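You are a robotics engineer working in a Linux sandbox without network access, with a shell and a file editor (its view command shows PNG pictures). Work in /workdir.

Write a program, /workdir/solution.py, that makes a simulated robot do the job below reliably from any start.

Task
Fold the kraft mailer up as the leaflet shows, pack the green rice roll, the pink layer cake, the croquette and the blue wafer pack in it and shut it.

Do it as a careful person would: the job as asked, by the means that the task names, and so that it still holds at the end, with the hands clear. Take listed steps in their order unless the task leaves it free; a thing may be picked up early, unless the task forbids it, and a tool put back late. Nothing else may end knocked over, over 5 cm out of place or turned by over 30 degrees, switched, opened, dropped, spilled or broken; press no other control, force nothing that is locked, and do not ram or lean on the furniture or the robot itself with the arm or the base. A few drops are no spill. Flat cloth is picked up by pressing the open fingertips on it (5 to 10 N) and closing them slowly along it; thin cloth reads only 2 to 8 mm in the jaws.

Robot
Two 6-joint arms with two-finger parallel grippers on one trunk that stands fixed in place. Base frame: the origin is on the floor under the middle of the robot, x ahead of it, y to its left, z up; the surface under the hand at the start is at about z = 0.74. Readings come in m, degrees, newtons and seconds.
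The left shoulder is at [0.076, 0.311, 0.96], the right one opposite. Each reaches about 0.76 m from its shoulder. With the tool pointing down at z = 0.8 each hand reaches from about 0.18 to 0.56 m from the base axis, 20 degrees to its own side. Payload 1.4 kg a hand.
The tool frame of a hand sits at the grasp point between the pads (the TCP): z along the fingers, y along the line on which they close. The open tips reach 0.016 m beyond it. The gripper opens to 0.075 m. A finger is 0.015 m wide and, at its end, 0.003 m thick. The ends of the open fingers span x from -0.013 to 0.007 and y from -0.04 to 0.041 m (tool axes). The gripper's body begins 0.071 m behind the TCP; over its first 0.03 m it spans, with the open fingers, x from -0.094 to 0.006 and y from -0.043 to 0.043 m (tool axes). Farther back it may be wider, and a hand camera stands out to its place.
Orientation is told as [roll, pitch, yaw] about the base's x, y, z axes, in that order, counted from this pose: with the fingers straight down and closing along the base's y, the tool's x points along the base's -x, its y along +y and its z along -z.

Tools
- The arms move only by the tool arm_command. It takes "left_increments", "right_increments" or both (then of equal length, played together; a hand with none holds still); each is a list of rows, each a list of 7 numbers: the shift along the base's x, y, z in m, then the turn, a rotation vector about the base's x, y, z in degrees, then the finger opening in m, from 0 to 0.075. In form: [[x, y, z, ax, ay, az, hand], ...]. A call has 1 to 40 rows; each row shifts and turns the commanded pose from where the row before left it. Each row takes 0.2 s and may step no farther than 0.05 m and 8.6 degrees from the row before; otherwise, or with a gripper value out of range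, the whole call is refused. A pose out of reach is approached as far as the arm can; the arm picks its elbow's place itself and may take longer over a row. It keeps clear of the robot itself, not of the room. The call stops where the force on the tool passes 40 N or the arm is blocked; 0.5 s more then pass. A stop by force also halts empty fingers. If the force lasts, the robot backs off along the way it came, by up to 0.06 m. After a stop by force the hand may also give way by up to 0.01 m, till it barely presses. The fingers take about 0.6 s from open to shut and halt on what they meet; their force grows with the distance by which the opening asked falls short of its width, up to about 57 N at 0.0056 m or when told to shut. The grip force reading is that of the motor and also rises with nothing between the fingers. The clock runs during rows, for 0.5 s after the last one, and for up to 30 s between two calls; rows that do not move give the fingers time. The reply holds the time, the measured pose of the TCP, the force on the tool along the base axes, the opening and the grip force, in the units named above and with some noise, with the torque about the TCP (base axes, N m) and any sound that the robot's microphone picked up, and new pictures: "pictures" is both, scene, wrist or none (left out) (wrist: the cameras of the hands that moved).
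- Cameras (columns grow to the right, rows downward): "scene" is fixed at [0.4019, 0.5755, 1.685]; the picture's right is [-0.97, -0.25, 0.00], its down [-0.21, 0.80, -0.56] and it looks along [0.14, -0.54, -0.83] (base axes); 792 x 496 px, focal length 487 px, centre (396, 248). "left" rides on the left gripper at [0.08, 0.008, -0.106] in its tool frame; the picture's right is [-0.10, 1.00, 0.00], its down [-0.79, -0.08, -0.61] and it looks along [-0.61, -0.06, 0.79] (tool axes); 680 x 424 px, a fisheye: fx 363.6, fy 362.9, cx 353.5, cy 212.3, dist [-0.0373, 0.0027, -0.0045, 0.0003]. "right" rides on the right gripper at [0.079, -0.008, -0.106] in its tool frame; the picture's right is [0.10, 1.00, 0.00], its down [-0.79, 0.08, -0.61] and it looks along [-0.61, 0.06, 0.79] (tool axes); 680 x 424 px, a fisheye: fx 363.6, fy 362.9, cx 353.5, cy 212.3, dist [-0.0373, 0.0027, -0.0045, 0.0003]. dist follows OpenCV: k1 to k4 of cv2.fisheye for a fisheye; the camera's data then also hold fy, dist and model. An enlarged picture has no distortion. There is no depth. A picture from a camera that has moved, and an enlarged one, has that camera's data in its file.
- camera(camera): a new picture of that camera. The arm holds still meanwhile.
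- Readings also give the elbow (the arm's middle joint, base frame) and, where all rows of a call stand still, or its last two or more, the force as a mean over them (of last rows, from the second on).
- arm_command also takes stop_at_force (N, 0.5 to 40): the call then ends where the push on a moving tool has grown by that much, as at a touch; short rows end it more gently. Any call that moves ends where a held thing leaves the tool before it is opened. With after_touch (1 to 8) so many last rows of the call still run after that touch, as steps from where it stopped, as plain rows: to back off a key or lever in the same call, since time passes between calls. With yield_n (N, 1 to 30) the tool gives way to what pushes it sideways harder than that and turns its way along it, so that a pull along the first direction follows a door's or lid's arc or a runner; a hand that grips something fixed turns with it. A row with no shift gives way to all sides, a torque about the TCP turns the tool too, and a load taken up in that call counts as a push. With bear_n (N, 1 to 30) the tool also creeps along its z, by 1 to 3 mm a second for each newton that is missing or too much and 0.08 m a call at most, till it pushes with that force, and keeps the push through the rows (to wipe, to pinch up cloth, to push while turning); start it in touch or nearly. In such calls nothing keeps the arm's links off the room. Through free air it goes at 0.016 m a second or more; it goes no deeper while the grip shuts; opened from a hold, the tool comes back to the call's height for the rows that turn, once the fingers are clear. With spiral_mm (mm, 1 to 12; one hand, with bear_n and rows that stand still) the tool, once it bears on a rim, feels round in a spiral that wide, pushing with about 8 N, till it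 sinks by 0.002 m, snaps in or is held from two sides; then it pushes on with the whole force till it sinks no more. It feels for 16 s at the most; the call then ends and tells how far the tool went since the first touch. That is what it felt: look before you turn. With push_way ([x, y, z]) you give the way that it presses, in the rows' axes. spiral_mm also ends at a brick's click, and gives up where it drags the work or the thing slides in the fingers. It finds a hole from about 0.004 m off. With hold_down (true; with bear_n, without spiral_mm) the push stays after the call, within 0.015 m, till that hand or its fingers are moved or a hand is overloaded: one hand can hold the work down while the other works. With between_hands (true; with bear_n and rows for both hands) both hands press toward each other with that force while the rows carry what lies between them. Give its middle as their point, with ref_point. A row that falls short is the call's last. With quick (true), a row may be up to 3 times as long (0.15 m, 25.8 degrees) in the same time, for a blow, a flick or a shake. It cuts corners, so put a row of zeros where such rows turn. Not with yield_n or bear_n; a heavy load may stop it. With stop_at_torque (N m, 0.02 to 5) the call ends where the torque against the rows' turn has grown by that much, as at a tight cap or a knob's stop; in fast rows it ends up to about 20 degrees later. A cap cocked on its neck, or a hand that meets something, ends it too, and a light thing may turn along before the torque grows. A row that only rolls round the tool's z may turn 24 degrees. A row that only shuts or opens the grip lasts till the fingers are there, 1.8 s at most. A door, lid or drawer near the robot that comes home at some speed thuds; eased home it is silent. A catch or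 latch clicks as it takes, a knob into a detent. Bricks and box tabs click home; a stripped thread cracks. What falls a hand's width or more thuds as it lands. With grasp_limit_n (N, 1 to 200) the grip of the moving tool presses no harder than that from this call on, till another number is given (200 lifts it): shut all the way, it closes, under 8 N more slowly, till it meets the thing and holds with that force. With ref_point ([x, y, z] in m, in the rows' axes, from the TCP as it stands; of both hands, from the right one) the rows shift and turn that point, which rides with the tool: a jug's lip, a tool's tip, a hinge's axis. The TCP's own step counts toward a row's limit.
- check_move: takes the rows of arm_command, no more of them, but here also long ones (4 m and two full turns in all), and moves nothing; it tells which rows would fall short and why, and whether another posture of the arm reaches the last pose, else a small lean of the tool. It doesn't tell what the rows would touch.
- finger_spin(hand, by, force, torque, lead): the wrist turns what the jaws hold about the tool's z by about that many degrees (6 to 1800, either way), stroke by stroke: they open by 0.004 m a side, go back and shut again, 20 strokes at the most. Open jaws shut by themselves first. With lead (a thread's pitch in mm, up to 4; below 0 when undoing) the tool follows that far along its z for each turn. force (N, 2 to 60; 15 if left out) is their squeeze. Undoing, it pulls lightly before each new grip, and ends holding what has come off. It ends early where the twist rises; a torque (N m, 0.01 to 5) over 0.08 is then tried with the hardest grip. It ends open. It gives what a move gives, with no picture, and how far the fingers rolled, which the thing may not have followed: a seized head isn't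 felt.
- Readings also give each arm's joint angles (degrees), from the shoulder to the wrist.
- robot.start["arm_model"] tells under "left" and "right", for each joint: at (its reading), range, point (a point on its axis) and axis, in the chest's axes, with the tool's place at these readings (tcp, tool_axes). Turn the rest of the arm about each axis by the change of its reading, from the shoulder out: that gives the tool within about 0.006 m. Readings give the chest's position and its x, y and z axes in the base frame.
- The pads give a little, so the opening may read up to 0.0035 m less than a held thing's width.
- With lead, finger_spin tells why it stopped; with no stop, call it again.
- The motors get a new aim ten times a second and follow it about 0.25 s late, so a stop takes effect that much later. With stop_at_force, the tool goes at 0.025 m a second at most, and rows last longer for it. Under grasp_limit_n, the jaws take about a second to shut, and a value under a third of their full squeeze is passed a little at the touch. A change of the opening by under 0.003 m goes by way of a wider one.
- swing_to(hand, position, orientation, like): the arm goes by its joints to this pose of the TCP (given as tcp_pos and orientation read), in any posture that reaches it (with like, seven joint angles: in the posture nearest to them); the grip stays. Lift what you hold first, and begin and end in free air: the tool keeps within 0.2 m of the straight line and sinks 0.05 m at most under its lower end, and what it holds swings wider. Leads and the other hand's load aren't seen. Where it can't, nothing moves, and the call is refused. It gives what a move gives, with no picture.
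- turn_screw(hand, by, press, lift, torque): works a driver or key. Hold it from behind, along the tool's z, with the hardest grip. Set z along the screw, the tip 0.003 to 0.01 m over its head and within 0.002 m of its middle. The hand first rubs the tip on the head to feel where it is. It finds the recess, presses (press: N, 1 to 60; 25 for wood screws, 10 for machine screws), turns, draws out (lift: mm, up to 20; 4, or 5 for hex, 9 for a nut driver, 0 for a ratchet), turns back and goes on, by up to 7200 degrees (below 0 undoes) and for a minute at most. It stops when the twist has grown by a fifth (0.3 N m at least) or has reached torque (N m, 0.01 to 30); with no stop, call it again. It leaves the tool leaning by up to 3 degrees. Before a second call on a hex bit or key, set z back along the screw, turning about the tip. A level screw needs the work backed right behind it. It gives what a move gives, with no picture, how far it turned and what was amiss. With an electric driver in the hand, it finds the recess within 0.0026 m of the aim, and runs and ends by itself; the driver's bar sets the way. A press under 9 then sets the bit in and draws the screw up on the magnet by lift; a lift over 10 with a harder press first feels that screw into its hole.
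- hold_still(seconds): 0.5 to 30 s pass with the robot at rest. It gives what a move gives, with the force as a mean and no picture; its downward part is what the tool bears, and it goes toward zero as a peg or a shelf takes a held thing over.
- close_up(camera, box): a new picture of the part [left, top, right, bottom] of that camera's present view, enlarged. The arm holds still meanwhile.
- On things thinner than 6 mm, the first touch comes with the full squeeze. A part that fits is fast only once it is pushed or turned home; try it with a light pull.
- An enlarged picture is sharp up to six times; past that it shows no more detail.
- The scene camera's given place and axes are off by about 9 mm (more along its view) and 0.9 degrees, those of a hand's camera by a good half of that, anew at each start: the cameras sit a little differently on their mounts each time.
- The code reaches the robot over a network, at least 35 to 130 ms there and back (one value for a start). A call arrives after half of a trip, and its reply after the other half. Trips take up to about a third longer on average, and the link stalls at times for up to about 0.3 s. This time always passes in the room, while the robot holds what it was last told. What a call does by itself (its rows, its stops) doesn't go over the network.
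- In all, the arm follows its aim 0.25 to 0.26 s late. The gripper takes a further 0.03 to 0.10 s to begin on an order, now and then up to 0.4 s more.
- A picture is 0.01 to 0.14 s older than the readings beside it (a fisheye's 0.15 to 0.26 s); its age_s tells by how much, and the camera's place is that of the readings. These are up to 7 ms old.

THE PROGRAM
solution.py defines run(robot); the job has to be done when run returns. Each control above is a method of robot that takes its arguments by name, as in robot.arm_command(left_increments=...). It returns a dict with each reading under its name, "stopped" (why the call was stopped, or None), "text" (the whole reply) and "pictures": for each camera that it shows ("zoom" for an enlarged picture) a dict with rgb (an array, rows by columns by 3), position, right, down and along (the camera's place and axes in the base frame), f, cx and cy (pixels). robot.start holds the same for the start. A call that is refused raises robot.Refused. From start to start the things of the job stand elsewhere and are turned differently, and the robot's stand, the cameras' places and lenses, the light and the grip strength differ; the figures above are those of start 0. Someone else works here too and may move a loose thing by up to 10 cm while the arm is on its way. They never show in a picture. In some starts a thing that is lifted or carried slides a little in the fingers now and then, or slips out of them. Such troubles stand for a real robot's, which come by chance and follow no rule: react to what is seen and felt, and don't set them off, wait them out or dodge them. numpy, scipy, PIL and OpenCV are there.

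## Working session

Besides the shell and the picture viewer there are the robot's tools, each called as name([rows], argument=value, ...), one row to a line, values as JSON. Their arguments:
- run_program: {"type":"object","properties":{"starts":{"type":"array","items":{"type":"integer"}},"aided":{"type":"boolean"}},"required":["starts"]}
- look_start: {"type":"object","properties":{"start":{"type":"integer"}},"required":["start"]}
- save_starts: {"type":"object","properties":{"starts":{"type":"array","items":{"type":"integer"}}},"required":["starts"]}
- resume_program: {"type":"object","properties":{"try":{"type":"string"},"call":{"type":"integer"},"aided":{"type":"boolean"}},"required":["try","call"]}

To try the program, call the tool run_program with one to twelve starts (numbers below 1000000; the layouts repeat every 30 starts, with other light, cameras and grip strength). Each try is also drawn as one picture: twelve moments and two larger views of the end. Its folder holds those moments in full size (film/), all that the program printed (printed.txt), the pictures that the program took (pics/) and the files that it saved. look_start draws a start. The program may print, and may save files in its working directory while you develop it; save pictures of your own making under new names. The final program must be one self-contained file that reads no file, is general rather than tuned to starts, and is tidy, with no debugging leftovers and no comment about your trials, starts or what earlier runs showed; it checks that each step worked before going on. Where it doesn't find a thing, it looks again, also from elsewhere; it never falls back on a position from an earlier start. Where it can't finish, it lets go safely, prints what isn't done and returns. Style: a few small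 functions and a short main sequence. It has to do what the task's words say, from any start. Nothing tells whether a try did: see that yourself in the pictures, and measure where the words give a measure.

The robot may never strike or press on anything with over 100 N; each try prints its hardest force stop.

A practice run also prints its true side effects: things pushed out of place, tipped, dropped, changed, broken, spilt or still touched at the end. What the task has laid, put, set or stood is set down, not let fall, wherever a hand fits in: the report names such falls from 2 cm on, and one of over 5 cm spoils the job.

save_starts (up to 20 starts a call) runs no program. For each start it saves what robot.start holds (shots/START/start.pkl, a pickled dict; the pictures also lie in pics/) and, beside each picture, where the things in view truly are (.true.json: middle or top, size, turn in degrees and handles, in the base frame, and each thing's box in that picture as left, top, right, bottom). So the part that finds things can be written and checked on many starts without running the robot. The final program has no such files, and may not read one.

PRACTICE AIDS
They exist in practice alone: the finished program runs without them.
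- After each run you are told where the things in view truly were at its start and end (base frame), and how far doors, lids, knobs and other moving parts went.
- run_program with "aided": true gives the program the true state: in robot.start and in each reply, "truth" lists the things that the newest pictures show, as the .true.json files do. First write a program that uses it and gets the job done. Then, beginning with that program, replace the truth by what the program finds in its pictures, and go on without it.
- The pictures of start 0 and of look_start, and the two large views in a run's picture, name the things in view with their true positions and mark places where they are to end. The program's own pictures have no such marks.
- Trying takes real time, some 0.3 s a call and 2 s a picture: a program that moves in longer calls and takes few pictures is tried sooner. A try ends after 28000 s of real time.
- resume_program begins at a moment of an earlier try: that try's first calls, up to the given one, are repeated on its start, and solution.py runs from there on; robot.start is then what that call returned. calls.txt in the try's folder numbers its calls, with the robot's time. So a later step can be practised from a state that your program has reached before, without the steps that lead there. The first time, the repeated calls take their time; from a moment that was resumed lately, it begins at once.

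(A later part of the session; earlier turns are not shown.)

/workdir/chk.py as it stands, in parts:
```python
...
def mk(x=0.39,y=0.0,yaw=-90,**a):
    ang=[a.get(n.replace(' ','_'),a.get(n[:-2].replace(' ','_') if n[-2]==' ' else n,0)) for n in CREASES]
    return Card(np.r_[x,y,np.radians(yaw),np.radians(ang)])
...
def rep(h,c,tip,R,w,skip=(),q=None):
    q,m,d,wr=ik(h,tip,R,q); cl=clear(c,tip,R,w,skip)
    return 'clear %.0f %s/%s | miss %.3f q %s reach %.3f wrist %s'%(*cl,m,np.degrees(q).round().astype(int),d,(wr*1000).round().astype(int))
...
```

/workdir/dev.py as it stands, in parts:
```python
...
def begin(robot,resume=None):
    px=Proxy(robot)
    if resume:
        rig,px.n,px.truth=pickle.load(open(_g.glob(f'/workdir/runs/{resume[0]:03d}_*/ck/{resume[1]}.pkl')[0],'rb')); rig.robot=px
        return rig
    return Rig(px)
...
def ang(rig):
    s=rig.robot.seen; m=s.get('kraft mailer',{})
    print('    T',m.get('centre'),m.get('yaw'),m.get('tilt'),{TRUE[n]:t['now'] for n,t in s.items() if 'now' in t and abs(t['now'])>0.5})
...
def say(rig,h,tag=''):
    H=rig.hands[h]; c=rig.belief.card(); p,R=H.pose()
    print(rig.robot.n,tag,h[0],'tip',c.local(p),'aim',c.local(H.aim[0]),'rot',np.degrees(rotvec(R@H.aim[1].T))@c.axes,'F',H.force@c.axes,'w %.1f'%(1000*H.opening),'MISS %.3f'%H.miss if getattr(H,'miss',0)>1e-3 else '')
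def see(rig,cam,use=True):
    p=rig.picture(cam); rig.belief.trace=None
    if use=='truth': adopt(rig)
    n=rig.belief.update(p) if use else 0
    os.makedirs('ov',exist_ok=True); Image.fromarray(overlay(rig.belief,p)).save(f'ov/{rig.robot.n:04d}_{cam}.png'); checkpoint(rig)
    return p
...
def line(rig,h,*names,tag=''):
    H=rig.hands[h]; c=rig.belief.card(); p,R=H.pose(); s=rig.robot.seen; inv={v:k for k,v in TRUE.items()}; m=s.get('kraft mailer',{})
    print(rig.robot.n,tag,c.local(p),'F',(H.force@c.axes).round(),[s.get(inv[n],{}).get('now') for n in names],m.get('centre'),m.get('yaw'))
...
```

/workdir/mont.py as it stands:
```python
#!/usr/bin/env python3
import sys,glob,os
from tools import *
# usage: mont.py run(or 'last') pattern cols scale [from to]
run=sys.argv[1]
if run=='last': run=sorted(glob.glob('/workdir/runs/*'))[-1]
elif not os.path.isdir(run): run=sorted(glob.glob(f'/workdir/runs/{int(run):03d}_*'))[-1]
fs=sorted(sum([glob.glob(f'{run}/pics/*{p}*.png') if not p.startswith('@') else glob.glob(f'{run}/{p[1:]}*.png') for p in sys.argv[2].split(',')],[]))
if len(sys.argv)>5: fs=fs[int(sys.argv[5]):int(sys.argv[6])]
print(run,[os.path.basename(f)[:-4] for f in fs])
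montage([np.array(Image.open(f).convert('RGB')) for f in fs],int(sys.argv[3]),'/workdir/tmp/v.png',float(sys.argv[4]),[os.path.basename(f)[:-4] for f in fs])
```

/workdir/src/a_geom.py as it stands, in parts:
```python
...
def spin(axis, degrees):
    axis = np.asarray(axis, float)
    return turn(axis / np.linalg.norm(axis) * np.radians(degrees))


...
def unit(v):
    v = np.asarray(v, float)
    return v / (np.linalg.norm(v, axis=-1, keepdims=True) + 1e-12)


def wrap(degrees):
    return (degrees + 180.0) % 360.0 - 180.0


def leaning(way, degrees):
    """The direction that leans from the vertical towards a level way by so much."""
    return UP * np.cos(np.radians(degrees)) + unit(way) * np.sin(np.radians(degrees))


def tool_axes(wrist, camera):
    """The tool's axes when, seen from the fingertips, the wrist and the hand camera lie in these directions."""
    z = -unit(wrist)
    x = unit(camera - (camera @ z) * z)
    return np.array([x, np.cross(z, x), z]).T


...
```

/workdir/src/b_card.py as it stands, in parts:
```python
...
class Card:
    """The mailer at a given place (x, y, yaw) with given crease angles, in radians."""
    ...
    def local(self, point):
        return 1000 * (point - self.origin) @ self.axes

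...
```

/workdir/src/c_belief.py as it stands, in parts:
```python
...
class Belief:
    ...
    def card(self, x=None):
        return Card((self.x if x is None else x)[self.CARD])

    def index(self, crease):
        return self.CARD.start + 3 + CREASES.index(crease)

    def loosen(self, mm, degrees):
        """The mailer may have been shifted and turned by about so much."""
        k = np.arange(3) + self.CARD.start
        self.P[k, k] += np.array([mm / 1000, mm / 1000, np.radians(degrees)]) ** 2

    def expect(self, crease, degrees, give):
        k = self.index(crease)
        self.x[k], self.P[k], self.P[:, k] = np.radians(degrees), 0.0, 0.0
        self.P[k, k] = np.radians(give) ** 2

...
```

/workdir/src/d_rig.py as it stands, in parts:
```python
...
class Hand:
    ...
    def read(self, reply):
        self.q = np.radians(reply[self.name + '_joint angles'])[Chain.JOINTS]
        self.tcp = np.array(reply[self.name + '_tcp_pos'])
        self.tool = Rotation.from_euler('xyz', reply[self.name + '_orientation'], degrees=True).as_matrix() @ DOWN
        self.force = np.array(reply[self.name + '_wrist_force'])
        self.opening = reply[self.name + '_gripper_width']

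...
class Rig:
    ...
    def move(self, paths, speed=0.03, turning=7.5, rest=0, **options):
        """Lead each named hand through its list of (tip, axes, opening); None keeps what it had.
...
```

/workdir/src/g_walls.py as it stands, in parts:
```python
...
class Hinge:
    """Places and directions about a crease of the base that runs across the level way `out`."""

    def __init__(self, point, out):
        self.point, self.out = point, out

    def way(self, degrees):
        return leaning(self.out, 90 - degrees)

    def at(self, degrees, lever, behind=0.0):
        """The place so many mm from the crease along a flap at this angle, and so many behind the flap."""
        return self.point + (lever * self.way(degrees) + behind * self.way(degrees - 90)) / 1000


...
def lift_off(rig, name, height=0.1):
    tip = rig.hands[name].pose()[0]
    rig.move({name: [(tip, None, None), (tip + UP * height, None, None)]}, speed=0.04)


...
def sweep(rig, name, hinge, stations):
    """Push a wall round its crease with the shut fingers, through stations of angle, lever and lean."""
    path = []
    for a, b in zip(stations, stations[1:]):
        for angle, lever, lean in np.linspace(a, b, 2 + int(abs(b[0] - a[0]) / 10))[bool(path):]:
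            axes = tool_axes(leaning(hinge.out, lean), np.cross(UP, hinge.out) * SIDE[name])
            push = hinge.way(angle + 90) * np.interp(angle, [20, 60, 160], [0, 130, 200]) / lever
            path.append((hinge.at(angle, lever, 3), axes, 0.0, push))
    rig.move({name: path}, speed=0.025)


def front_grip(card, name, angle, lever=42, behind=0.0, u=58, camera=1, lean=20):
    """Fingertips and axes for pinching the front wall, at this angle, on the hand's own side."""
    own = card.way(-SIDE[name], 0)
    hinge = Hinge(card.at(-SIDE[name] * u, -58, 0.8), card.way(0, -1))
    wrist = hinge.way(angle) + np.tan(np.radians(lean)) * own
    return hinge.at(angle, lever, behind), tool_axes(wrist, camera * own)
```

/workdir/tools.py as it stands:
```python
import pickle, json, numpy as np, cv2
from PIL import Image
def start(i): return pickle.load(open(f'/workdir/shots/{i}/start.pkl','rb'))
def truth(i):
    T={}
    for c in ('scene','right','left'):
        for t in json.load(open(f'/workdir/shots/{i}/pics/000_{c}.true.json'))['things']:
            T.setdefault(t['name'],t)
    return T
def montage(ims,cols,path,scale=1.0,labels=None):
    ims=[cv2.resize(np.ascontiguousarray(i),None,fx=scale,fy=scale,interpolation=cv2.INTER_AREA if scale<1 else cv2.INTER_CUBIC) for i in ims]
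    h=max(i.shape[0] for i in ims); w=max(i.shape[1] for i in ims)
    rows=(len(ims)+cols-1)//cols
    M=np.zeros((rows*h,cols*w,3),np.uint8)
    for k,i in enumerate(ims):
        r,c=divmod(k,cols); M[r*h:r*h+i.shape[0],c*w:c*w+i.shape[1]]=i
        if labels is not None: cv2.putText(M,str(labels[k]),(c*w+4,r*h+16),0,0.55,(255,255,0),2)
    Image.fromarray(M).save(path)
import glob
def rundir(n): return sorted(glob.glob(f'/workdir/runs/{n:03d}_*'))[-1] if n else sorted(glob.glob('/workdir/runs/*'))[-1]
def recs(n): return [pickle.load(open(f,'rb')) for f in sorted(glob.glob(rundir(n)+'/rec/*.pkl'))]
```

```bash
cd /workdir; python3 - <<'EOF'
s=open('src/g_walls.py').read()
s=s[:s.index("def front_grip(")]+'''class Hold:
    """One hand's pinch on the front wall, by which it bends that wall and holds or moves the whole box."""

    def __init__(self, rig, name, u=58, camera=1, lean=20):
        self.rig, self.name, self.u, self.camera, self.lean = rig, name, u, camera, lean
        self.rest = self.angle = rig.belief.card().angle['front']

    def pose(self, card, angle, lever=42):
        own = card.way(-SIDE[self.name], 0)
        hinge = Hinge(card.at(-SIDE[self.name] * self.u, -58, 0.8), card.way(0, -1))
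        wrist = hinge.way(angle) + np.tan(np.radians(self.lean)) * own
        return hinge.at(angle, lever), tool_axes(wrist, self.camera * own)

    def take(self):
        self.card, self.angle = self.rig.belief.card(), max(self.angle, 35) + 3
        self.rig.move({self.name: [(*self.pose(self.card, self.angle, 110), 0.04)]}, speed=0.045)
        self.rig.move({self.name: [(*self.pose(self.card, self.angle), 0.04)]}, speed=0.02)
        self.rig.move({self.name: [(None, None, 0.02), (None, None, 0.01), (None, None, 0.0)]}, rest=2)

    def bend(self, *angles):
        path = []
        for angle in angles:
            path += [(*self.pose(self.card, a), 0.0, -3 * UP) for a in np.linspace(self.angle, angle, 6)[1:]]
            self.angle = angle
        self.rig.move({self.name: path})
        self.rig.belief.expect('front', self.angle, 3)

    def carry(self, x, y, yaw):
        belief, path = self.rig.belief, []
        state = belief.x[belief.CARD]
        start = np.r_[self.card.origin[:2], np.radians(self.card.yaw)]
        end = np.array([x, y, start[2] + np.radians(wrap(yaw - self.card.yaw))])
        for state[:3] in np.linspace(start, end, 7):
            tip, axes = self.pose(belief.card(), self.angle)
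            path.append((tip + UP * 0.012, axes, 0.0))
        self.card = belief.card()
        self.rig.move({self.name: path + [(tip, axes, 0.0, -3 * UP)]}, speed=0.02, turning=6)
        belief.loosen(5, 3)

    def roll(self, degrees):
        """Tip the box up about its edge on this hand's side."""
        tip, axes = self.pose(self.card, self.angle)
        edge = self.card.at(-SIDE[self.name] * 92, -58, 0)
        R = spin(self.card.way(0, -SIDE[self.name]), degrees)
        self.rig.move({self.name: [(edge + R @ (tip - edge), R @ axes, 0.0, -3 * UP)]}, turning=4)

    def release(self, rest):
        self.bend(rest)
        self.rig.move({self.name: [(None, None, 0.01), (None, None, 0.03), (*self.pose(self.card, rest, 130), 0.03)]})
        self.rig.belief.expect('front', rest, 8)
        self.rig.belief.loosen(4, 2)
'''
s=s.replace("[20, 60, 160], [0, 130, 200]","[20, 60, 140, 165], [0, 130, 190, 400]")
open('src/g_walls.py','w').write(s)
EOF
cat > solution.py <<'EOF'
import sys
sys.path.insert(0,'/workdir')
from dev import *
def run(robot):
    rig=begin(robot,(43,65)); b=rig.belief; c=b.card()
    b.expect('back',80,6); b.expect('lid',0,3)
    for n in 'LR': b.expect('back ear '+n,-6,4)
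    rig.move({'left':[(c.at(0,200,120),None,None),(np.array([0.36,0.33,0.98]),tool_axes(UP,LEFT),0.075)]},speed=0.045)
    lift_off(rig,'right',0.05)
    b.loosen(2,0.5); see(rig,'left'); see(rig,'right'); ang(rig); print({k:round(v) for k,v in b.card().angle.items() if abs(v)>2})
    h=Hold(rig,'right',40,-1,0); h.take(); say(rig,'right'); see(rig,'right',False); ang(rig)
    h.bend(105,90); say(rig,'right'); see(rig,'right',False); ang(rig)
    h.carry(0.44,0.0,-75); say(rig,'right'); see(rig,'left'); ang(rig); c=b.card(); print(c.origin*1000,c.yaw)
    h.release(55); see(rig,'right');  see(rig,'left'); ang(rig); c=b.card(); print(c.origin*1000,c.yaw,c.angle['front'])
    rig.move({'right':[(np.array([0.36,-0.25,0.95]),tool_axes(UP,-LEFT),0.075)]},speed=0.045)
    h=Hold(rig,'left'); h.take(); h.bend(90); h.carry(0.44,0.0,-90); say(rig,'left'); see(rig,'right'); ang(rig); c=b.card(); print(c.origin*1000,c.yaw)
    see(rig,'scene',False)
EOF
```

```text
(no output)
```

resume_program(try="043_start15", call=65, aided=true)

```text
start 15: the program ran to its end; ended at 156 s after 24 calls; force stops 0; side effects: order box front is still touched; picture: runs/044_start15/film.png
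truly, at the start (base frame, m): kraft mailer middle [0.432, 0.083, 0.741], turned -72.0 degrees; green rice roll middle [0.443, 0.393, 0.754], turned -84.0 degrees; kraft mailer inside top [0.436, 0.085, 0.742], turned -72.0 degrees; pink layer cake middle [0.523, 0.396, 0.754], turned -93.0 degrees; croquette middle [0.41, -0.343, 0.754], turned 159.0 degrees; blue wafer pack middle [0.385, -0.419, 0.753], turned 168.0 degrees; kraft mailer left outer wall middle [0.394, 0.2, 0.741], turned to -0.0 degrees (shut 90.0, open 0.0); kraft mailer left front ear middle [0.313, 0.166, 0.741], turned to -0.0 degrees (shut 90.0, open 0.0); kraft mailer left wall top middle [0.384, 0.232, 0.741], turned to 0.0 degrees (shut 90.0, open 0.0); kraft mailer left inner wall middle [0.374, 0.263, 0.741], turned to 0.0 degrees (shut 90.0, open 0.0); kraft mailer right front ear middle [0.384, -0.053, 0.741], turned to -0.0 degrees (shut 90.0, open 0.0); kraft mailer front wall middle [0.348, 0.056, 0.741], turned to 0.0 degrees (shut 90.0, open 0.0); kraft mailer left back ear middle [0.48, 0.22, 0.741], turned to 0.0 degrees (shut 90.0, open 0.0); kraft mailer back wall middle [0.517, 0.111, 0.741], turned to -0.0 degrees (shut 90.0, open 0.0); kraft mailer right wall top middle [0.48, -0.065, 0.741], turned to 0.0 degrees (shut 90.0, open 0.0); kraft mailer right inner wall middle [0.49, -0.096, 0.741], turned to 0.0 degrees (shut 90.0, open 0.0)
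truly, at the end (base frame, m): kraft mailer middle [0.451, -0.005, 0.741], turned -88.0 degrees; green rice roll middle [0.443, 0.393, 0.754], turned -84.0 degrees; kraft mailer inside top [0.455, -0.005, 0.742], turned -88.0 degrees; pink layer cake middle [0.523, 0.396, 0.754], turned -93.0 degrees; croquette middle [0.41, -0.343, 0.754], turned 159.0 degrees; blue wafer pack middle [0.385, -0.419, 0.753], turned 168.0 degrees; kraft mailer left front ear middle [0.389, 0.109, 0.77], turned to -0.0 degrees (shut 90.0, open 0.0); kraft mailer front wall middle [0.392, -0.006, 0.772], turned to 89.4 degrees (shut 90.0, open 0.0); kraft mailer left outer wall middle [0.447, 0.118, 0.741], turned to 0.2 degrees (shut 90.0, open 0.0); kraft mailer left wall top middle [0.447, 0.152, 0.741], turned to -0.1 degrees (shut 90.0, open 0.0); kraft mailer left back ear middle [0.518, 0.112, 0.768], turned to -6.5 degrees (shut 90.0, open 0.0); kraft mailer left inner wall middle [0.446, 0.184, 0.741], turned to -0.0 degrees (shut 90.0, open 0.0); kraft mailer back wall middle [0.519, -0.003, 0.77], turned to 71.0 degrees (shut 90.0, open 0.0); kraft mailer left lid wing middle [0.545, 0.105, 0.855], turned to 0.5 degrees (shut 90.0, open 0.0); kraft mailer lid middle [0.548, -0.002, 0.853], turned to -0.2 degrees (shut 90.0, open 0.0); kraft mailer right front ear middle [0.396, -0.121, 0.77], turned to 0.3 degrees (shut 90.0, open 0.0)
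truly, parts that move: kraft mailer left outer wall turns from 90 (shut) to 0 (open) degrees: -0 at the start, -0.1 to 0.2 on the way, 0.2 at the end; kraft mailer left front ear turns from 90 (shut) to 0 (open) degrees: -0 at the start, -0 to -0 on the way, -0 at the end; kraft mailer left wall top turns from 90 (shut) to 0 (open) degrees: 0 at the start, -0.1 to 0 on the way, -0.1 at the end; kraft mailer left inner wall turns from 90 (shut) to 0 (open) degrees: 0 at the start, 0 to 0 on the way, -0 at the end; kraft mailer right front ear turns from 90 (shut) to 0 (open) degrees: -0 at the start, -0 to 0.3 on the way, 0.3 at the end; kraft mailer front wall turns from 90 (shut) to 0 (open) degrees: 0 at the start, 0 to 90.4 on the way, 89.4 at the end; kraft mailer left back ear turns from 90 (shut) to 0 (open) degrees: 0 at the start, -19.6 to 0.4 on the way, -6.5 at the end; kraft mailer back wall turns from 90 (shut) to 0 (open) degrees: -0 at the start, -0 to 147.1 on the way, 71 at the end
    T [0.369, -0.068, 0.741] -9.0 0 {'front': 32.4, 'back': 78.5, 'back ear L': -6.5, 'back ear R': -6.5}
{'front': 32, 'back': 78, 'back ear L': -6, 'back ear R': -6}
72  r tip [ 36.9 -90.3  26.3] aim [ 40.  -91.1  26.7] rot [ 0.5  0.5 -0.2] F [-1.  -0.6  1.1] w 1.6 
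    T [0.369, -0.068, 0.742] -10.0 0 {'front': 37.1, 'back': 76.2, 'back ear R': -6.5}
74  r tip [ 37.4 -57.7  40.8] aim [ 40.  -58.   42.8] rot [-0.2  0.5  0.2] F [ 5.2  3.5 -1.2] w 1.6 
    T [0.371, -0.07, 0.741] -9.0 0 {'front': 89.9, 'outer R': 0.6, 'back': 76.0, 'back ear R': -6.5, 'wing R': 0.8}
76  r tip [ 37.3 -58.7  43.1] aim [ 40.  -58.   42.8] rot [-0.2  0.6  0.3] F [0.6 1.6 5.2] w 1.6 
    T [0.445, -0.004, 0.741] -75.0 0 {'front': 90.4, 'back': 72.6, 'back ear R': -6.5, 'wing R': 0.8}
[441.2   0.4 740. ] -75.05700009633603
    T [0.445, -0.005, 0.741] -75.0 0 {'front': 49.6, 'back': 72.5, 'back ear R': -6.5, 'wing R': 0.8}
[435.5  -2.9 740. ] -75.83358745369688 49.87473223848731
87  l tip [-58.3 -58.8  39.1] aim [-58.  -58.   42.8] rot [ 0.2 -0.1  0.2] F [-1.5 -4.1  3.5] w 1.6 
    T [0.451, -0.005, 0.741] -88.0 0 {'front': 89.4, 'back ear L': -6.5, 'back': 71.0}
[445.2  -0.1 740. ] -88.84337924475476
```

```bash
cd /workdir; python3 mont.py last @ov/ 3 0.55 4 10
```

```text
/workdir/runs/044_start15 ['0077_left', '0080_right', '0081_left', '0088_right', '0089_scene']
```

View /workdir/tmp/v.png

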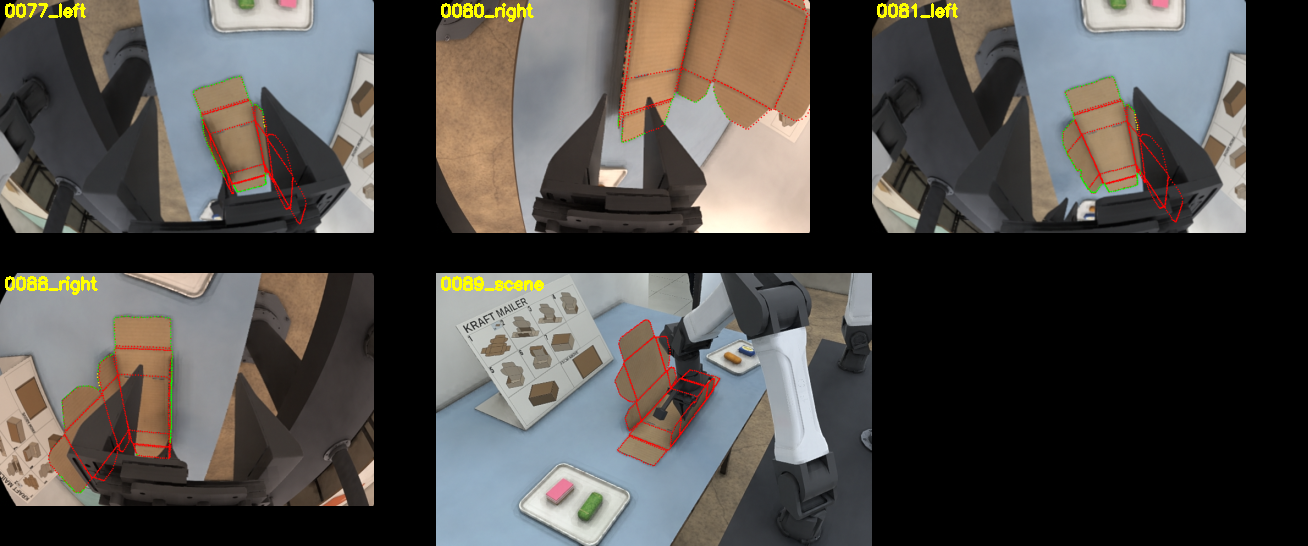

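```bash
cd /workdir; python3 - <<'EOF'
s=open('src/g_walls.py').read()
s=s.replace('''    """Places and directions about a crease of the base that runs across the level way `out`."""

    def __init__(self, point, out):
        self.point, self.out = point, out

    def way(self, degrees):
        return leaning(self.out, 90 - degrees)
''','''    """Places and directions about a crease whose flap points `out` when flat and `up` when folded square."""

    def __init__(self, point, out, up=UP):
        self.point, self.out, self.up = point, out, up

    def way(self, degrees):
        return self.out * np.cos(np.radians(degrees)) + self.up * np.sin(np.radians(degrees))
''')
open('src/g_walls.py','w').write(s)
EOF
cat > src/h_sides.py <<'EOF'


# ---------------------------------------------------------------- ears and side walls

LETTER = {'left': 'L', 'right': 'R'}


def slanted(card, name, outward, forward):
    """The direction that leans from the vertical to the hand's own side and to the box's front by these angles."""
    return unit(UP + np.tan(np.radians(outward)) * card.way(-SIDE[name], 0) + np.tan(np.radians(forward)) * card.way(0, -1))


def fold_ear(rig, name, wall, most=165):
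    """Sweep the ear on this hand's side of the front or back wall round, nearly flat against that wall."""
    card, back = rig.belief.card(), wall == 'back'
    own, ear = card.way(-SIDE[name], 0), f'{wall} ear {LETTER[name]}'
    hinge = Hinge(card.on(wall, -SIDE[name] * 89.4, 84 if back else -84), own, card.R[NAMES.index(wall)][:, 2])
    axes = tool_axes(slanted(card, name, *((42, 22) if back else (25, -8))), own + 0.45 * back * card.way(0, 1))
    first = card.angle[ear]
    rig.move({name: [(hinge.at(first, 110, 12) + UP * 0.06, axes, 0.0), (hinge.at(first, 85, 12), None, None),
                     (hinge.at(first, 42, 10), None, None)]}, speed=0.04)
    for a in np.linspace(first, most, 6)[1:]:
        rig.move({name: [(hinge.at(x, 40, 5), None, None, 2.5 * hinge.way(x + 90)) for x in (a - 17, a)]}, speed=0.02)
        see(rig, name, False); line(rig, name, ear, wall, tag=str(round(a)))
    rig.move({name: [(hinge.at(a, 40, 5), None, None) for a in range(most - 20, 45, -20)]
              + [(hinge.at(30, 90) + UP * 0.05, None, None)]})
    rig.belief.expect(ear, 85, 10)
EOF
cat > solution.py <<'EOF'
import sys
sys.path.insert(0,'/workdir')
from dev import *
def run(robot):
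    rig=begin(robot,(44,89)); b=rig.belief; c=b.card()
    b.expect('back',74,6); b.expect('lid',0,2); see(rig,'right'); print({k:round(v) for k,v in b.card().angle.items() if abs(v)>2})
    for w in ('back','front'):
        fold_ear(rig,'right',w); b.expect('back',72,8); b.loosen(2,1); see(rig,'right'); ang(rig); print({k:round(v) for k,v in b.card().angle.items() if abs(v)>2})
    see(rig,'scene',False)
EOF
```

```text
(no output)
```

resume_program(try="044_start15", call=89, aided=true)

```text
start 15: the program ran to its end; ended at 181 s after 28 calls; force stops 0; side effects: order box front is still touched; picture: runs/045_start15/film.png
truly, at the start (base frame, m): kraft mailer middle [0.432, 0.083, 0.741], turned -72.0 degrees; green rice roll middle [0.443, 0.393, 0.754], turned -84.0 degrees; kraft mailer inside top [0.436, 0.085, 0.742], turned -72.0 degrees; pink layer cake middle [0.523, 0.396, 0.754], turned -93.0 degrees; croquette middle [0.41, -0.343, 0.754], turned 159.0 degrees; blue wafer pack middle [0.385, -0.419, 0.753], turned 168.0 degrees; kraft mailer left outer wall middle [0.394, 0.2, 0.741], turned to -0.0 degrees (shut 90.0, open 0.0); kraft mailer left front ear middle [0.313, 0.166, 0.741], turned to -0.0 degrees (shut 90.0, open 0.0); kraft mailer left wall top middle [0.384, 0.232, 0.741], turned to 0.0 degrees (shut 90.0, open 0.0); kraft mailer left inner wall middle [0.374, 0.263, 0.741], turned to 0.0 degrees (shut 90.0, open 0.0); kraft mailer right front ear middle [0.384, -0.053, 0.741], turned to -0.0 degrees (shut 90.0, open 0.0); kraft mailer front wall middle [0.348, 0.056, 0.741], turned to 0.0 degrees (shut 90.0, open 0.0); kraft mailer left back ear middle [0.48, 0.22, 0.741], turned to 0.0 degrees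 (shut 90.0, open 0.0); kraft mailer back wall middle [0.517, 0.111, 0.741], turned to -0.0 degrees (shut 90.0, open 0.0); kraft mailer right wall top middle [0.48, -0.065, 0.741], turned to 0.0 degrees (shut 90.0, open 0.0); kraft mailer right inner wall middle [0.49, -0.096, 0.741], turned to 0.0 degrees (shut 90.0, open 0.0)
truly, at the end (base frame, m): kraft mailer middle [0.451, 0.0, 0.741], turned -87.0 degrees; green rice roll middle [0.443, 0.393, 0.754], turned -84.0 degrees; kraft mailer inside top [0.455, 0.0, 0.742], turned -87.0 degrees; pink layer cake middle [0.523, 0.396, 0.754], turned -93.0 degrees; croquette middle [0.41, -0.343, 0.754], turned 159.0 degrees; blue wafer pack middle [0.385, -0.419, 0.753], turned 168.0 degrees; kraft mailer left front ear middle [0.388, 0.113, 0.77], turned to -0.0 degrees (shut 90.0, open 0.0); kraft mailer front wall middle [0.393, -0.002, 0.772], turned to 90.1 degrees (shut 90.0, open 0.0); kraft mailer left outer wall middle [0.445, 0.123, 0.741], turned to 0.1 degrees (shut 90.0, open 0.0); kraft mailer right inner wall middle [0.459, -0.189, 0.741], turned to 0.0 degrees (shut 90.0, open 0.0); kraft mailer right wall top middle [0.458, -0.156, 0.741], turned to -0.0 degrees (shut 90.0, open 0.0); kraft mailer right outer wall middle [0.456, -0.123, 0.741], turned to 0.2 degrees (shut 90.0, open 0.0); kraft mailer right front ear middle [0.423, -0.091, 0.77], turned to 89.0 degrees (shut 90.0, open 0.0); kraft mailer left wall top middle [0.444, 0.156, 0.741], turned to -0.1 degrees (shut 90.0, open 0.0); kraft mailer right back ear middle [0.508, -0.091, 0.779], turned to 79.8 degrees (shut 90.0, open 0.0); kraft mailer left inner wall middle [0.442, 0.189, 0.741], turned to -0.0 degrees (shut 90.0, open 0.0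)
truly, parts that move: kraft mailer left outer wall turns from 90 (shut) to 0 (open) degrees: -0 at the start, -0.1 to 0.2 on the way, 0.1 at the end; kraft mailer left front ear turns from 90 (shut) to 0 (open) degrees: -0 at the start, -0 to -0 on the way, -0 at the end; kraft mailer left wall top turns from 90 (shut) to 0 (open) degrees: 0 at the start, -0.1 to 0 on the way, -0.1 at the end; kraft mailer left inner wall turns from 90 (shut) to 0 (open) degrees: 0 at the start, 0 to 0 on the way, -0 at the end; kraft mailer right front ear turns from 90 (shut) to 0 (open) degrees: -0 at the start, -0 to 170.7 on the way, 89 at the end; kraft mailer front wall turns from 90 (shut) to 0 (open) degrees: 0 at the start, 0 to 90.4 on the way, 90.1 at the end; kraft mailer left back ear turns from 90 (shut) to 0 (open) degrees: 0 at the start, -6.5 to 0 on the way, -6.5 at the end; kraft mailer back wall turns from 90 (shut) to 0 (open) degrees: -0 at the start, -0 to 78.5 on the way, 57 at the end
{'front': 90, 'back': 72, 'back ear L': -7, 'back ear R': -7}
93 28 [136.   58.1  32.4] F [4. 4. 1.] [27.6, None] [0.451, 0.0, 0.741] -87.0
95 62 [105.5  31.   37. ] F [ 2. -2.  2.] [71.9, None] [0.451, 0.001, 0.741] -87.0
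97 96 [81.9 24.8 40.5] F [0. 3. 0.] [100.5, 67.7] [0.451, 0.001, 0.741] -87.0
99 131 [61.2 37.2 40.4] F [ 2. -2.  1.] [128.1, 64.4] [0.451, 0.0, 0.741] -87.0
101 165 [52.5 56.9 33.9] F [ 1. -3.  2.] [154.9, 51.3] [0.451, 0.0, 0.741] -87.0
    T [0.451, 0.0, 0.741] -87.0 0 {'front': 90.1, 'back ear R': 79.8, 'wing R': 0.8}
{'front': 91, 'back': 58, 'back ear L': -7, 'back ear R': 85}
106 33 [123.3 -38.7  30. ] F [ 1. -6.  1.] [44.1, 90.2] [0.451, 0.0, 0.741] -87.0
108 66 [103.2 -22.9  30.7] F [ 2. -5.  1.] [80.6, 90.2] [0.451, 0.0, 0.741] -87.0
110 99 [ 79.6 -20.7  29.2] F [ 3. -4.  0.] [116.3, 90.2] [0.451, 0.0, 0.741] -87.0
112 132 [ 58.3 -32.7  24.3] F [-1.  5.  0.] [147.8, 90.2] [0.451, 0.0, 0.741] -87.0
114 165 [ 50.4 -49.9  23.7] F [-2.  7. -1.] [170.7, 90.2] [0.451, 0.0, 0.741] -87.0
    T [0.451, 0.0, 0.741] -87.0 0 {'front': 90.1, 'front ear R': 89.0, 'back ear R': 79.8}
{'front': 91, 'back': 57, 'back ear L': -6, 'front ear R': 84, 'back ear R': 84}
```

```bash
cd /workdir; cat >> src/h_sides.py <<'EOF'


def side_path(card, name):
    """The open hand's way round a side wall: its inner finger raises the flap and rolls the inner wall down."""
    own, u = card.way(-SIDE[name], 0), -SIDE[name]
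    foot, top = Hinge(card.at(u * 91.7, -15, 0.8), own), Hinge(card.at(u * 88.5, -15, 62.8), UP, -own)

    def pose(hinge, angle, lever, outward, forward, gap, force):
        axes = tool_axes(slanted(card, name, outward, forward), np.cross(hinge.way(0), hinge.way(90)) * u * -1)
        across = axes[:, 1] * np.sign(axes[:, 1] @ own)
        return hinge.at(angle, lever, 2) + across * gap / 2000, axes, gap / 1000, force * hinge.way(angle + 90)

    return [pose(foot, 5, 150, 45, 0, 0, 0), pose(foot, 6, 100, 45, 0, 0, 0), pose(foot, 30, 102, 45, 5, 0, 1),
            pose(foot, 50, 102, 45, 10, 0, 1), pose(foot, 70, 102, 35, 20, 25, 1), pose(foot, 90, 102, 25, 25, 45, 1),
            pose(top, 30, 40, 25, 25, 45, 2), pose(top, 60, 40, 25, 25, 45, 2), pose(top, 90, 40, 25, 25, 50, 2),
            pose(top, 120, 40, 18, 25, 44, 2), pose(top, 150, 40, 8, 25, 28, 1), pose(top, 175, 40, 0, 25, 12, 0)]
EOF
cat > tmp/r.py <<'EOF'
import sys; sys.path.insert(0,'/workdir')
from chk import *
A=[(10,0),(10,0),(30,0),(50,0),(70,0),(90,0),(90,30),(90,60),(90,90),(90,120),(90,150),(90,175)]
for h in ('right','left'):
  P=side_path(mk(0.44),h); L=LETTER[h]
  for (o,t),p in list(zip(A,P))[::1 if h=='right' else 5]:
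    c=mk(0.44,front=90,back=88,front_ear=89,back_ear=89,**{'outer_'+L:o,'top_'+L:t/2,'inner_'+L:t/2})
    print(o,t,c.local(p[0]).round(),'cam',(p[1][:,0]@c.axes).round(1),rep(h,c,*p[:3],('outer '+L,'inner '+L,'top '+L)))
EOF
python3 tmp/r.py
```

```text
10 0 [241. -15.  12.] cam [0. 1. 0.] clear 31 table/ | miss 0.268 q [ -10   34  124   31   46 -118] reach 0.294 wrist [ 396 -356  894]
10 0 [191. -15.   9.] cam [0. 1. 0.] clear 28 table/ | miss 0.228 q [  -1   34  127   19   45 -118] reach 0.283 wrist [ 401 -308  890]
30 0 [181. -15.  50.] cam [0. 1. 0.] clear 44 inner R/palm | miss 0.205 q [   1   25  131   18   45 -118] reach 0.268 wrist [ 392 -296  930]
50 0 [159. -15.  78.] cam [0.1 1.  0.1] clear 43 inner R/palm | miss 0.172 q [   5   19  135   12   47 -118] reach 0.254 wrist [ 384 -272  956]
70 0 [139. -15.  89.] cam [0.2 1.  0.2] clear 40 inner R/palm | miss 0.123 q [  15   12  141   -1   63 -118] reach 0.228 wrist [ 357 -218  980]
90 0 [114. -15.  93.] cam [0.2 0.9 0.4] clear 38 front ear R/finger | miss 0.098 q [  27   11  141   -4   80 -118] reach 0.230 wrist [ 339 -160  990]
90 30 [ 91. -15.  89.] cam [0.2 0.9 0.4] clear 25 front ear R/finger | miss 0.086 q [  31   14  138   -5   82 -118] reach 0.240 wrist [ 339 -136  986]
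90 60 [ 75. -15.  75.] cam [0.2 0.9 0.4] clear 7 front ear R/finger | miss 0.078 q [  33   18  137   -8   83 -118] reach 0.244 wrist [ 338 -119  972]
90 90 [ 71. -15.  54.] cam [0.2 0.9 0.4] clear 3 front ear R/finger | miss 0.077 q [  34   23  138  -13   84 -118] reach 0.243 wrist [ 338 -115  952]
90 120 [ 74. -15.  38.] cam [0.1 0.9 0.4] clear -4 front/finger | miss 0.079 q [  36   26  135  -11   91 -118] reach 0.252 wrist [336 -98 938]
90 150 [ 81. -15.  27.] cam [0.1 0.9 0.4] clear -7 front/finger | miss 0.083 q [  39   29  132   -5  100 -118] reach 0.267 wrist [333 -77 928]
90 175 [ 89. -15.  23.] cam [0.  0.9 0.4] clear -8 front/finger | miss 0.338 q [ 35  27 141  -9 104 118] reach 0.231 wrist [ 316 -118  913]
10 0 [-241.  -15.   12.] cam [ 0.  1. -0.] clear 31 table/ | miss 0.268 q [  -9   34  124   31   46 -118] reach 0.294 wrist [396 356 894]
90 0 [-114.  -15.   93.] cam [-0.2  0.9  0.4] clear 38 front ear L/finger | miss 0.098 q [  27   11  141   -4   80 -118] reach 0.231 wrist [339 160 990]
90 150 [-81. -15.  27.] cam [-0.1  0.9  0.4] clear -7 front/finger | miss 0.082 q [  39   29  131   -5  100 -118] reach 0.267 wrist [333  77 928]
```

```bash
cd /workdir; python3 - <<'EOF'
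s=open('src/h_sides.py').read()
s=s.replace("""        axes = tool_axes(slanted(card, name, outward, forward), np.cross(hinge.way(0), hinge.way(90)) * u * -1)
""","""        axes = spin(np.cross(UP, own), outward) @ tool_axes(leaning(front, forward), front)
""").replace("own, u = card.way(-SIDE[name], 0), -SIDE[name]","own, front, u = card.way(-SIDE[name], 0), card.way(0, -1), -SIDE[name]")
open('src/h_sides.py','w').write(s)
EOF
python3 tmp/r.py
```

```text
10 0 [241. -15.  12.] cam [ 0. -1. -0.] clear 31 table/ | miss 0.000 q [-10  54  90  46  46 -14] reach 0.407 wrist [ 507 -377  874]
10 0 [191. -15.   9.] cam [ 0. -1. -0.] clear 28 table/ | miss 0.000 q [-3 52 95 36 45 -4] reach 0.393 wrist [ 508 -322  876]
30 0 [181. -15.  50.] cam [-0.1 -1.  -0.1] clear 45 inner R/palm | miss 0.000 q [ -2  41 103  31  45   2] reach 0.368 wrist [ 492 -313  925]
50 0 [159. -15.  78.] cam [-0.1 -1.  -0.1] clear 44 inner R/palm | miss 0.000 q [  1  33 111  21  46  12] reach 0.343 wrist [ 475 -290  960]
70 0 [139. -15.  89.] cam [-0.2 -0.9 -0.3] clear 41 inner R/palm | miss 0.000 q [  9  22 121   8  61  23] reach 0.305 wrist [ 438 -240 1000]
90 0 [114. -15.  93.] cam [-0.2 -0.9 -0.4] clear 41 inner R/palm | miss 0.000 q [ 18  18 122   8  77  28] reach 0.303 wrist [ 419 -181 1021]
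90 30 [ 91. -15.  89.] cam [-0.2 -0.9 -0.4] clear 26 tuck/finger | miss 0.000 q [ 22  20 120   7  79  31] reach 0.309 wrist [ 419 -156 1017]
90 60 [ 75. -15.  75.] cam [-0.2 -0.9 -0.4] clear 9 front ear R/finger | miss 0.000 q [ 24  23 120   4  80  33] reach 0.310 wrist [ 418 -139 1003]
90 90 [ 71. -15.  54.] cam [-0.2 -0.9 -0.4] clear 3 front ear R/finger | miss 0.000 q [ 25  26 121  -1  80  33] reach 0.306 wrist [ 418 -135  983]
90 120 [ 74. -15.  38.] cam [-0.1 -0.9 -0.4] clear 4 front ear R/finger | miss 0.000 q [ 27  29 118   2  87  32] reach 0.317 wrist [ 418 -115  972]
90 150 [ 81. -15.  27.] cam [-0.1 -0.9 -0.4] clear 4 front ear R/finger | miss 0.000 q [ 31  32 113   9  96  31] reach 0.334 wrist [419 -88 966]
90 175 [ 89. -15.  23.] cam [ 0.  -0.9 -0.4] clear 5 front ear R/finger | miss 0.000 q [ 33  34 109  15 103  30] reach 0.347 wrist [419 -69 961]
10 0 [-241.  -15.   12.] cam [ 0. -1.  0.] clear 31 table/ | miss 0.000 q [-10  54  90  46  46 -14] reach 0.407 wrist [507 377 874]
90 0 [-114.  -15.   93.] cam [ 0.2 -0.9 -0.4] clear 41 inner L/palm | miss 0.000 q [ 18  18 122   8  77  28] reach 0.303 wrist [ 419  181 1021]
90 150 [-81. -15.  27.] cam [ 0.1 -0.9 -0.4] clear 4 front ear L/finger | miss 0.000 q [ 31  32 113   9  96  31] reach 0.334 wrist [418  88 966]
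```

```bash
cd /workdir; sed -i 's/pose(foot, 5, 150, 45, 0, 0, 0), pose(foot, 6, 100, 45, 0, 0, 0), pose(foot, 30, 102, 45, 5, 0, 1)/pose(foot, 8, 145, 35, 0, 0, 0), pose(foot, 7, 100, 40, 0, 0, 0), pose(foot, 30, 102, 45, 5, 0, 1)/' src/h_sides.py
cat > solution.py <<'EOF'
import sys
sys.path.insert(0,'/workdir')
from dev import *
def run(robot):
    rig=begin(robot,(45,117)); b=rig.belief; c=b.card()
    h=Hold(rig,'left'); h.angle=90; h.card=Card(np.r_[0.44,0,-np.pi/2,b.x[57:]])
    P=side_path(c,'right')
    rig.move({'right':[(P[0][0]+UP*0.08,*P[0][1:3]),P[0]]},speed=0.04)
    h.roll(9); see(rig,'right',False); ang(rig); print(rig.robot.seen.get('right inner wall',{}).get('centre'))
    rig.move({'right':[P[1]]}); h.roll(0)
    for k,p in enumerate(P[2:]):
        rig.move({'right':[p]},speed=0.015); see(rig,'right',False); line(rig,'right','outer R','top R','inner R','back',tag='%d w%.0f'%(k,1000*rig.hands['right'].opening))
    see(rig,'scene',False); ang(rig)
EOF
```

```text
(no output)
```

resume_program(try="045_start15", call=117, aided=true)

```text
start 15: the program ran to its end; ended at 202 s after 26 calls; force stops 0; side effects: order box front is still touched; order box right roll is still touched; order box right inner is still touched; picture: runs/046_start15/film.png
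truly, at the start (base frame, m): kraft mailer middle [0.432, 0.083, 0.741], turned -72.0 degrees; green rice roll middle [0.443, 0.393, 0.754], turned -84.0 degrees; kraft mailer inside top [0.436, 0.085, 0.742], turned -72.0 degrees; pink layer cake middle [0.523, 0.396, 0.754], turned -93.0 degrees; croquette middle [0.41, -0.343, 0.754], turned 159.0 degrees; blue wafer pack middle [0.385, -0.419, 0.753], turned 168.0 degrees; kraft mailer left outer wall middle [0.394, 0.2, 0.741], turned to -0.0 degrees (shut 90.0, open 0.0); kraft mailer left front ear middle [0.313, 0.166, 0.741], turned to -0.0 degrees (shut 90.0, open 0.0); kraft mailer left wall top middle [0.384, 0.232, 0.741], turned to 0.0 degrees (shut 90.0, open 0.0); kraft mailer left inner wall middle [0.374, 0.263, 0.741], turned to 0.0 degrees (shut 90.0, open 0.0); kraft mailer right front ear middle [0.384, -0.053, 0.741], turned to -0.0 degrees (shut 90.0, open 0.0); kraft mailer front wall middle [0.348, 0.056, 0.741], turned to 0.0 degrees (shut 90.0, open 0.0); kraft mailer left back ear middle [0.48, 0.22, 0.741], turned to 0.0 degrees (shut 90.0, open 0.0); kraft mailer back wall middle [0.517, 0.111, 0.741], turned to -0.0 degrees (shut 90.0, open 0.0); kraft mailer right wall top middle [0.48, -0.065, 0.741], turned to 0.0 degrees (shut 90.0, open 0.0); kraft mailer right inner wall middle [0.49, -0.096, 0.741], turned to 0.0 degrees (shut 90.0, open 0.0)
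truly, at the end (base frame, m): kraft mailer middle [0.457, 0.008, 0.741], turned -86.0 degrees; green rice roll middle [0.443, 0.393, 0.754], turned -84.0 degrees; kraft mailer inside top [0.461, 0.008, 0.742], turned -86.0 degrees; pink layer cake middle [0.523, 0.396, 0.754], turned -93.0 degrees; croquette middle [0.41, -0.343, 0.754], turned 159.0 degrees; blue wafer pack middle [0.385, -0.419, 0.753], turned 168.0 degrees; kraft mailer right wall top middle [0.464, -0.083, 0.805], turned to 5.9 degrees (shut 90.0, open 0.0); kraft mailer right inner wall middle [0.461, -0.053, 0.802], turned to 93.6 degrees (shut 90.0, open 0.0); kraft mailer left front ear middle [0.39, 0.118, 0.77], turned to -0.0 degrees (shut 90.0, open 0.0); kraft mailer right outer wall middle [0.464, -0.083, 0.772], turned to 90.8 degrees (shut 90.0, open 0.0); kraft mailer right front ear middle [0.429, -0.075, 0.771], turned to 111.3 degrees (shut 90.0, open 0.0); kraft mailer front wall middle [0.398, 0.003, 0.772], turned to 89.1 degrees (shut 90.0, open 0.0); kraft mailer right back ear middle [0.513, -0.076, 0.779], turned to 93.9 degrees (shut 90.0, open 0.0); kraft mailer left outer wall middle [0.447, 0.13, 0.741], turned to 0.5 degrees (shut 90.0, open 0.0); kraft mailer left wall top middle [0.445, 0.163, 0.742], turned to 1.2 degrees (shut 90.0, open 0.0); kraft mailer back wall middle [0.529, 0.013, 0.768], turned to 61.2 degrees (shut 90.0, open 0.0)
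truly, parts that move: kraft mailer left outer wall turns from 90 (shut) to 0 (open) degrees: -0 at the start, -0 to 2 on the way, 0.5 at the end; kraft mailer left front ear turns from 90 (shut) to 0 (open) degrees: -0 at the start, -0 to -0 on the way, -0 at the end; kraft mailer left wall top turns from 90 (shut) to 0 (open) degrees: 0 at the start, -0.1 to 5.1 on the way, 1.2 at the end; kraft mailer left inner wall turns from 90 (shut) to 0 (open) degrees: 0 at the start, 0 to 0.6 on the way, 0.6 at the end; kraft mailer right front ear turns from 90 (shut) to 0 (open) degrees: -0 at the start, -0 to 170.7 on the way, 111.3 at the end; kraft mailer front wall turns from 90 (shut) to 0 (open) degrees: 0 at the start, 0 to 90.4 on the way, 89.1 at the end; kraft mailer left back ear turns from 90 (shut) to 0 (open) degrees: 0 at the start, -6.5 to 0 on the way, -3.9 at the end; kraft mailer back wall turns from 90 (shut) to 0 (open) degrees: -0 at the start, -0 to 71 on the way, 61.2 at the end
    T [0.449, 0.0, 0.759] -89.0 8 {'front': 89.5, 'outer L': 2.0, 'top L': 5.1, 'inner L': 0.6, 'back ear L': -3.8}
[0.453, -0.187, 0.784]
124 0 w0 [180.8 -13.9  51.2] F [ 1.  8. -4.] [28.6, None, 9.1, None] [0.447, 0.0, 0.742] -88.0
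126 1 w0 [158.1 -14.   79. ] F [ 2.  6. -3.] [47.6, 7.8, 7.1, None] [0.447, 0.0, 0.742] -88.0
128 2 w25 [137.3 -13.8  90.6] F [ 2.  1. -0.] [68.4, 7.0, 6.4, None] [0.447, 0.0, 0.742] -88.0
130 3 w45 [112.2 -14.9  95.4] F [ 0.  7. -0.] [88.1, 6.3, 5.7, None] [0.447, 0.0, 0.742] -88.0
132 4 w44 [ 90.  -14.9  88.5] F [3. 0. 2.] [90.4, 25.3, 14.3, None] [0.447, 0.0, 0.742] -88.0
134 5 w44 [ 77.9 -15.   74.3] F [ 2. -1.  5.] [90.4, 42.0, 25.2, 58.4] [0.447, 0.0, 0.742] -88.0
136 6 w50 [ 75.1 -14.   61.8] F [ 5. -2. 10.] [90.8, 16.8, 69.3, 58.7] [0.447, 0.0, 0.742] -88.0
138 7 w45 [69.7 -8.4 61. ] F [ 7. -8. 14.] [91.0, 14.4, 76.4, 59.4] [0.45, 0.001, 0.741] -88.0
140 8 w30 [69.   0.4 63.4] F [ 6. -9. 15.] [90.9, 6.4, 88.7, 60.1] [0.455, 0.006, 0.741] -86.0
142 9 w15 [74.5  5.5 66.3] F [ 3. -5. 18.] [90.9, 5.6, 93.6, 61.1] [0.457, 0.008, 0.741] -86.0
    T [0.457, 0.008, 0.741] -86.0 0 {'top R': 5.8, 'inner R': 93.6, 'outer R': 90.8, 'front ear R': 111.5, 'front': 89.1, 'back ear R': 93.9, 'top L': 1.2, 'back': 61.2}
```

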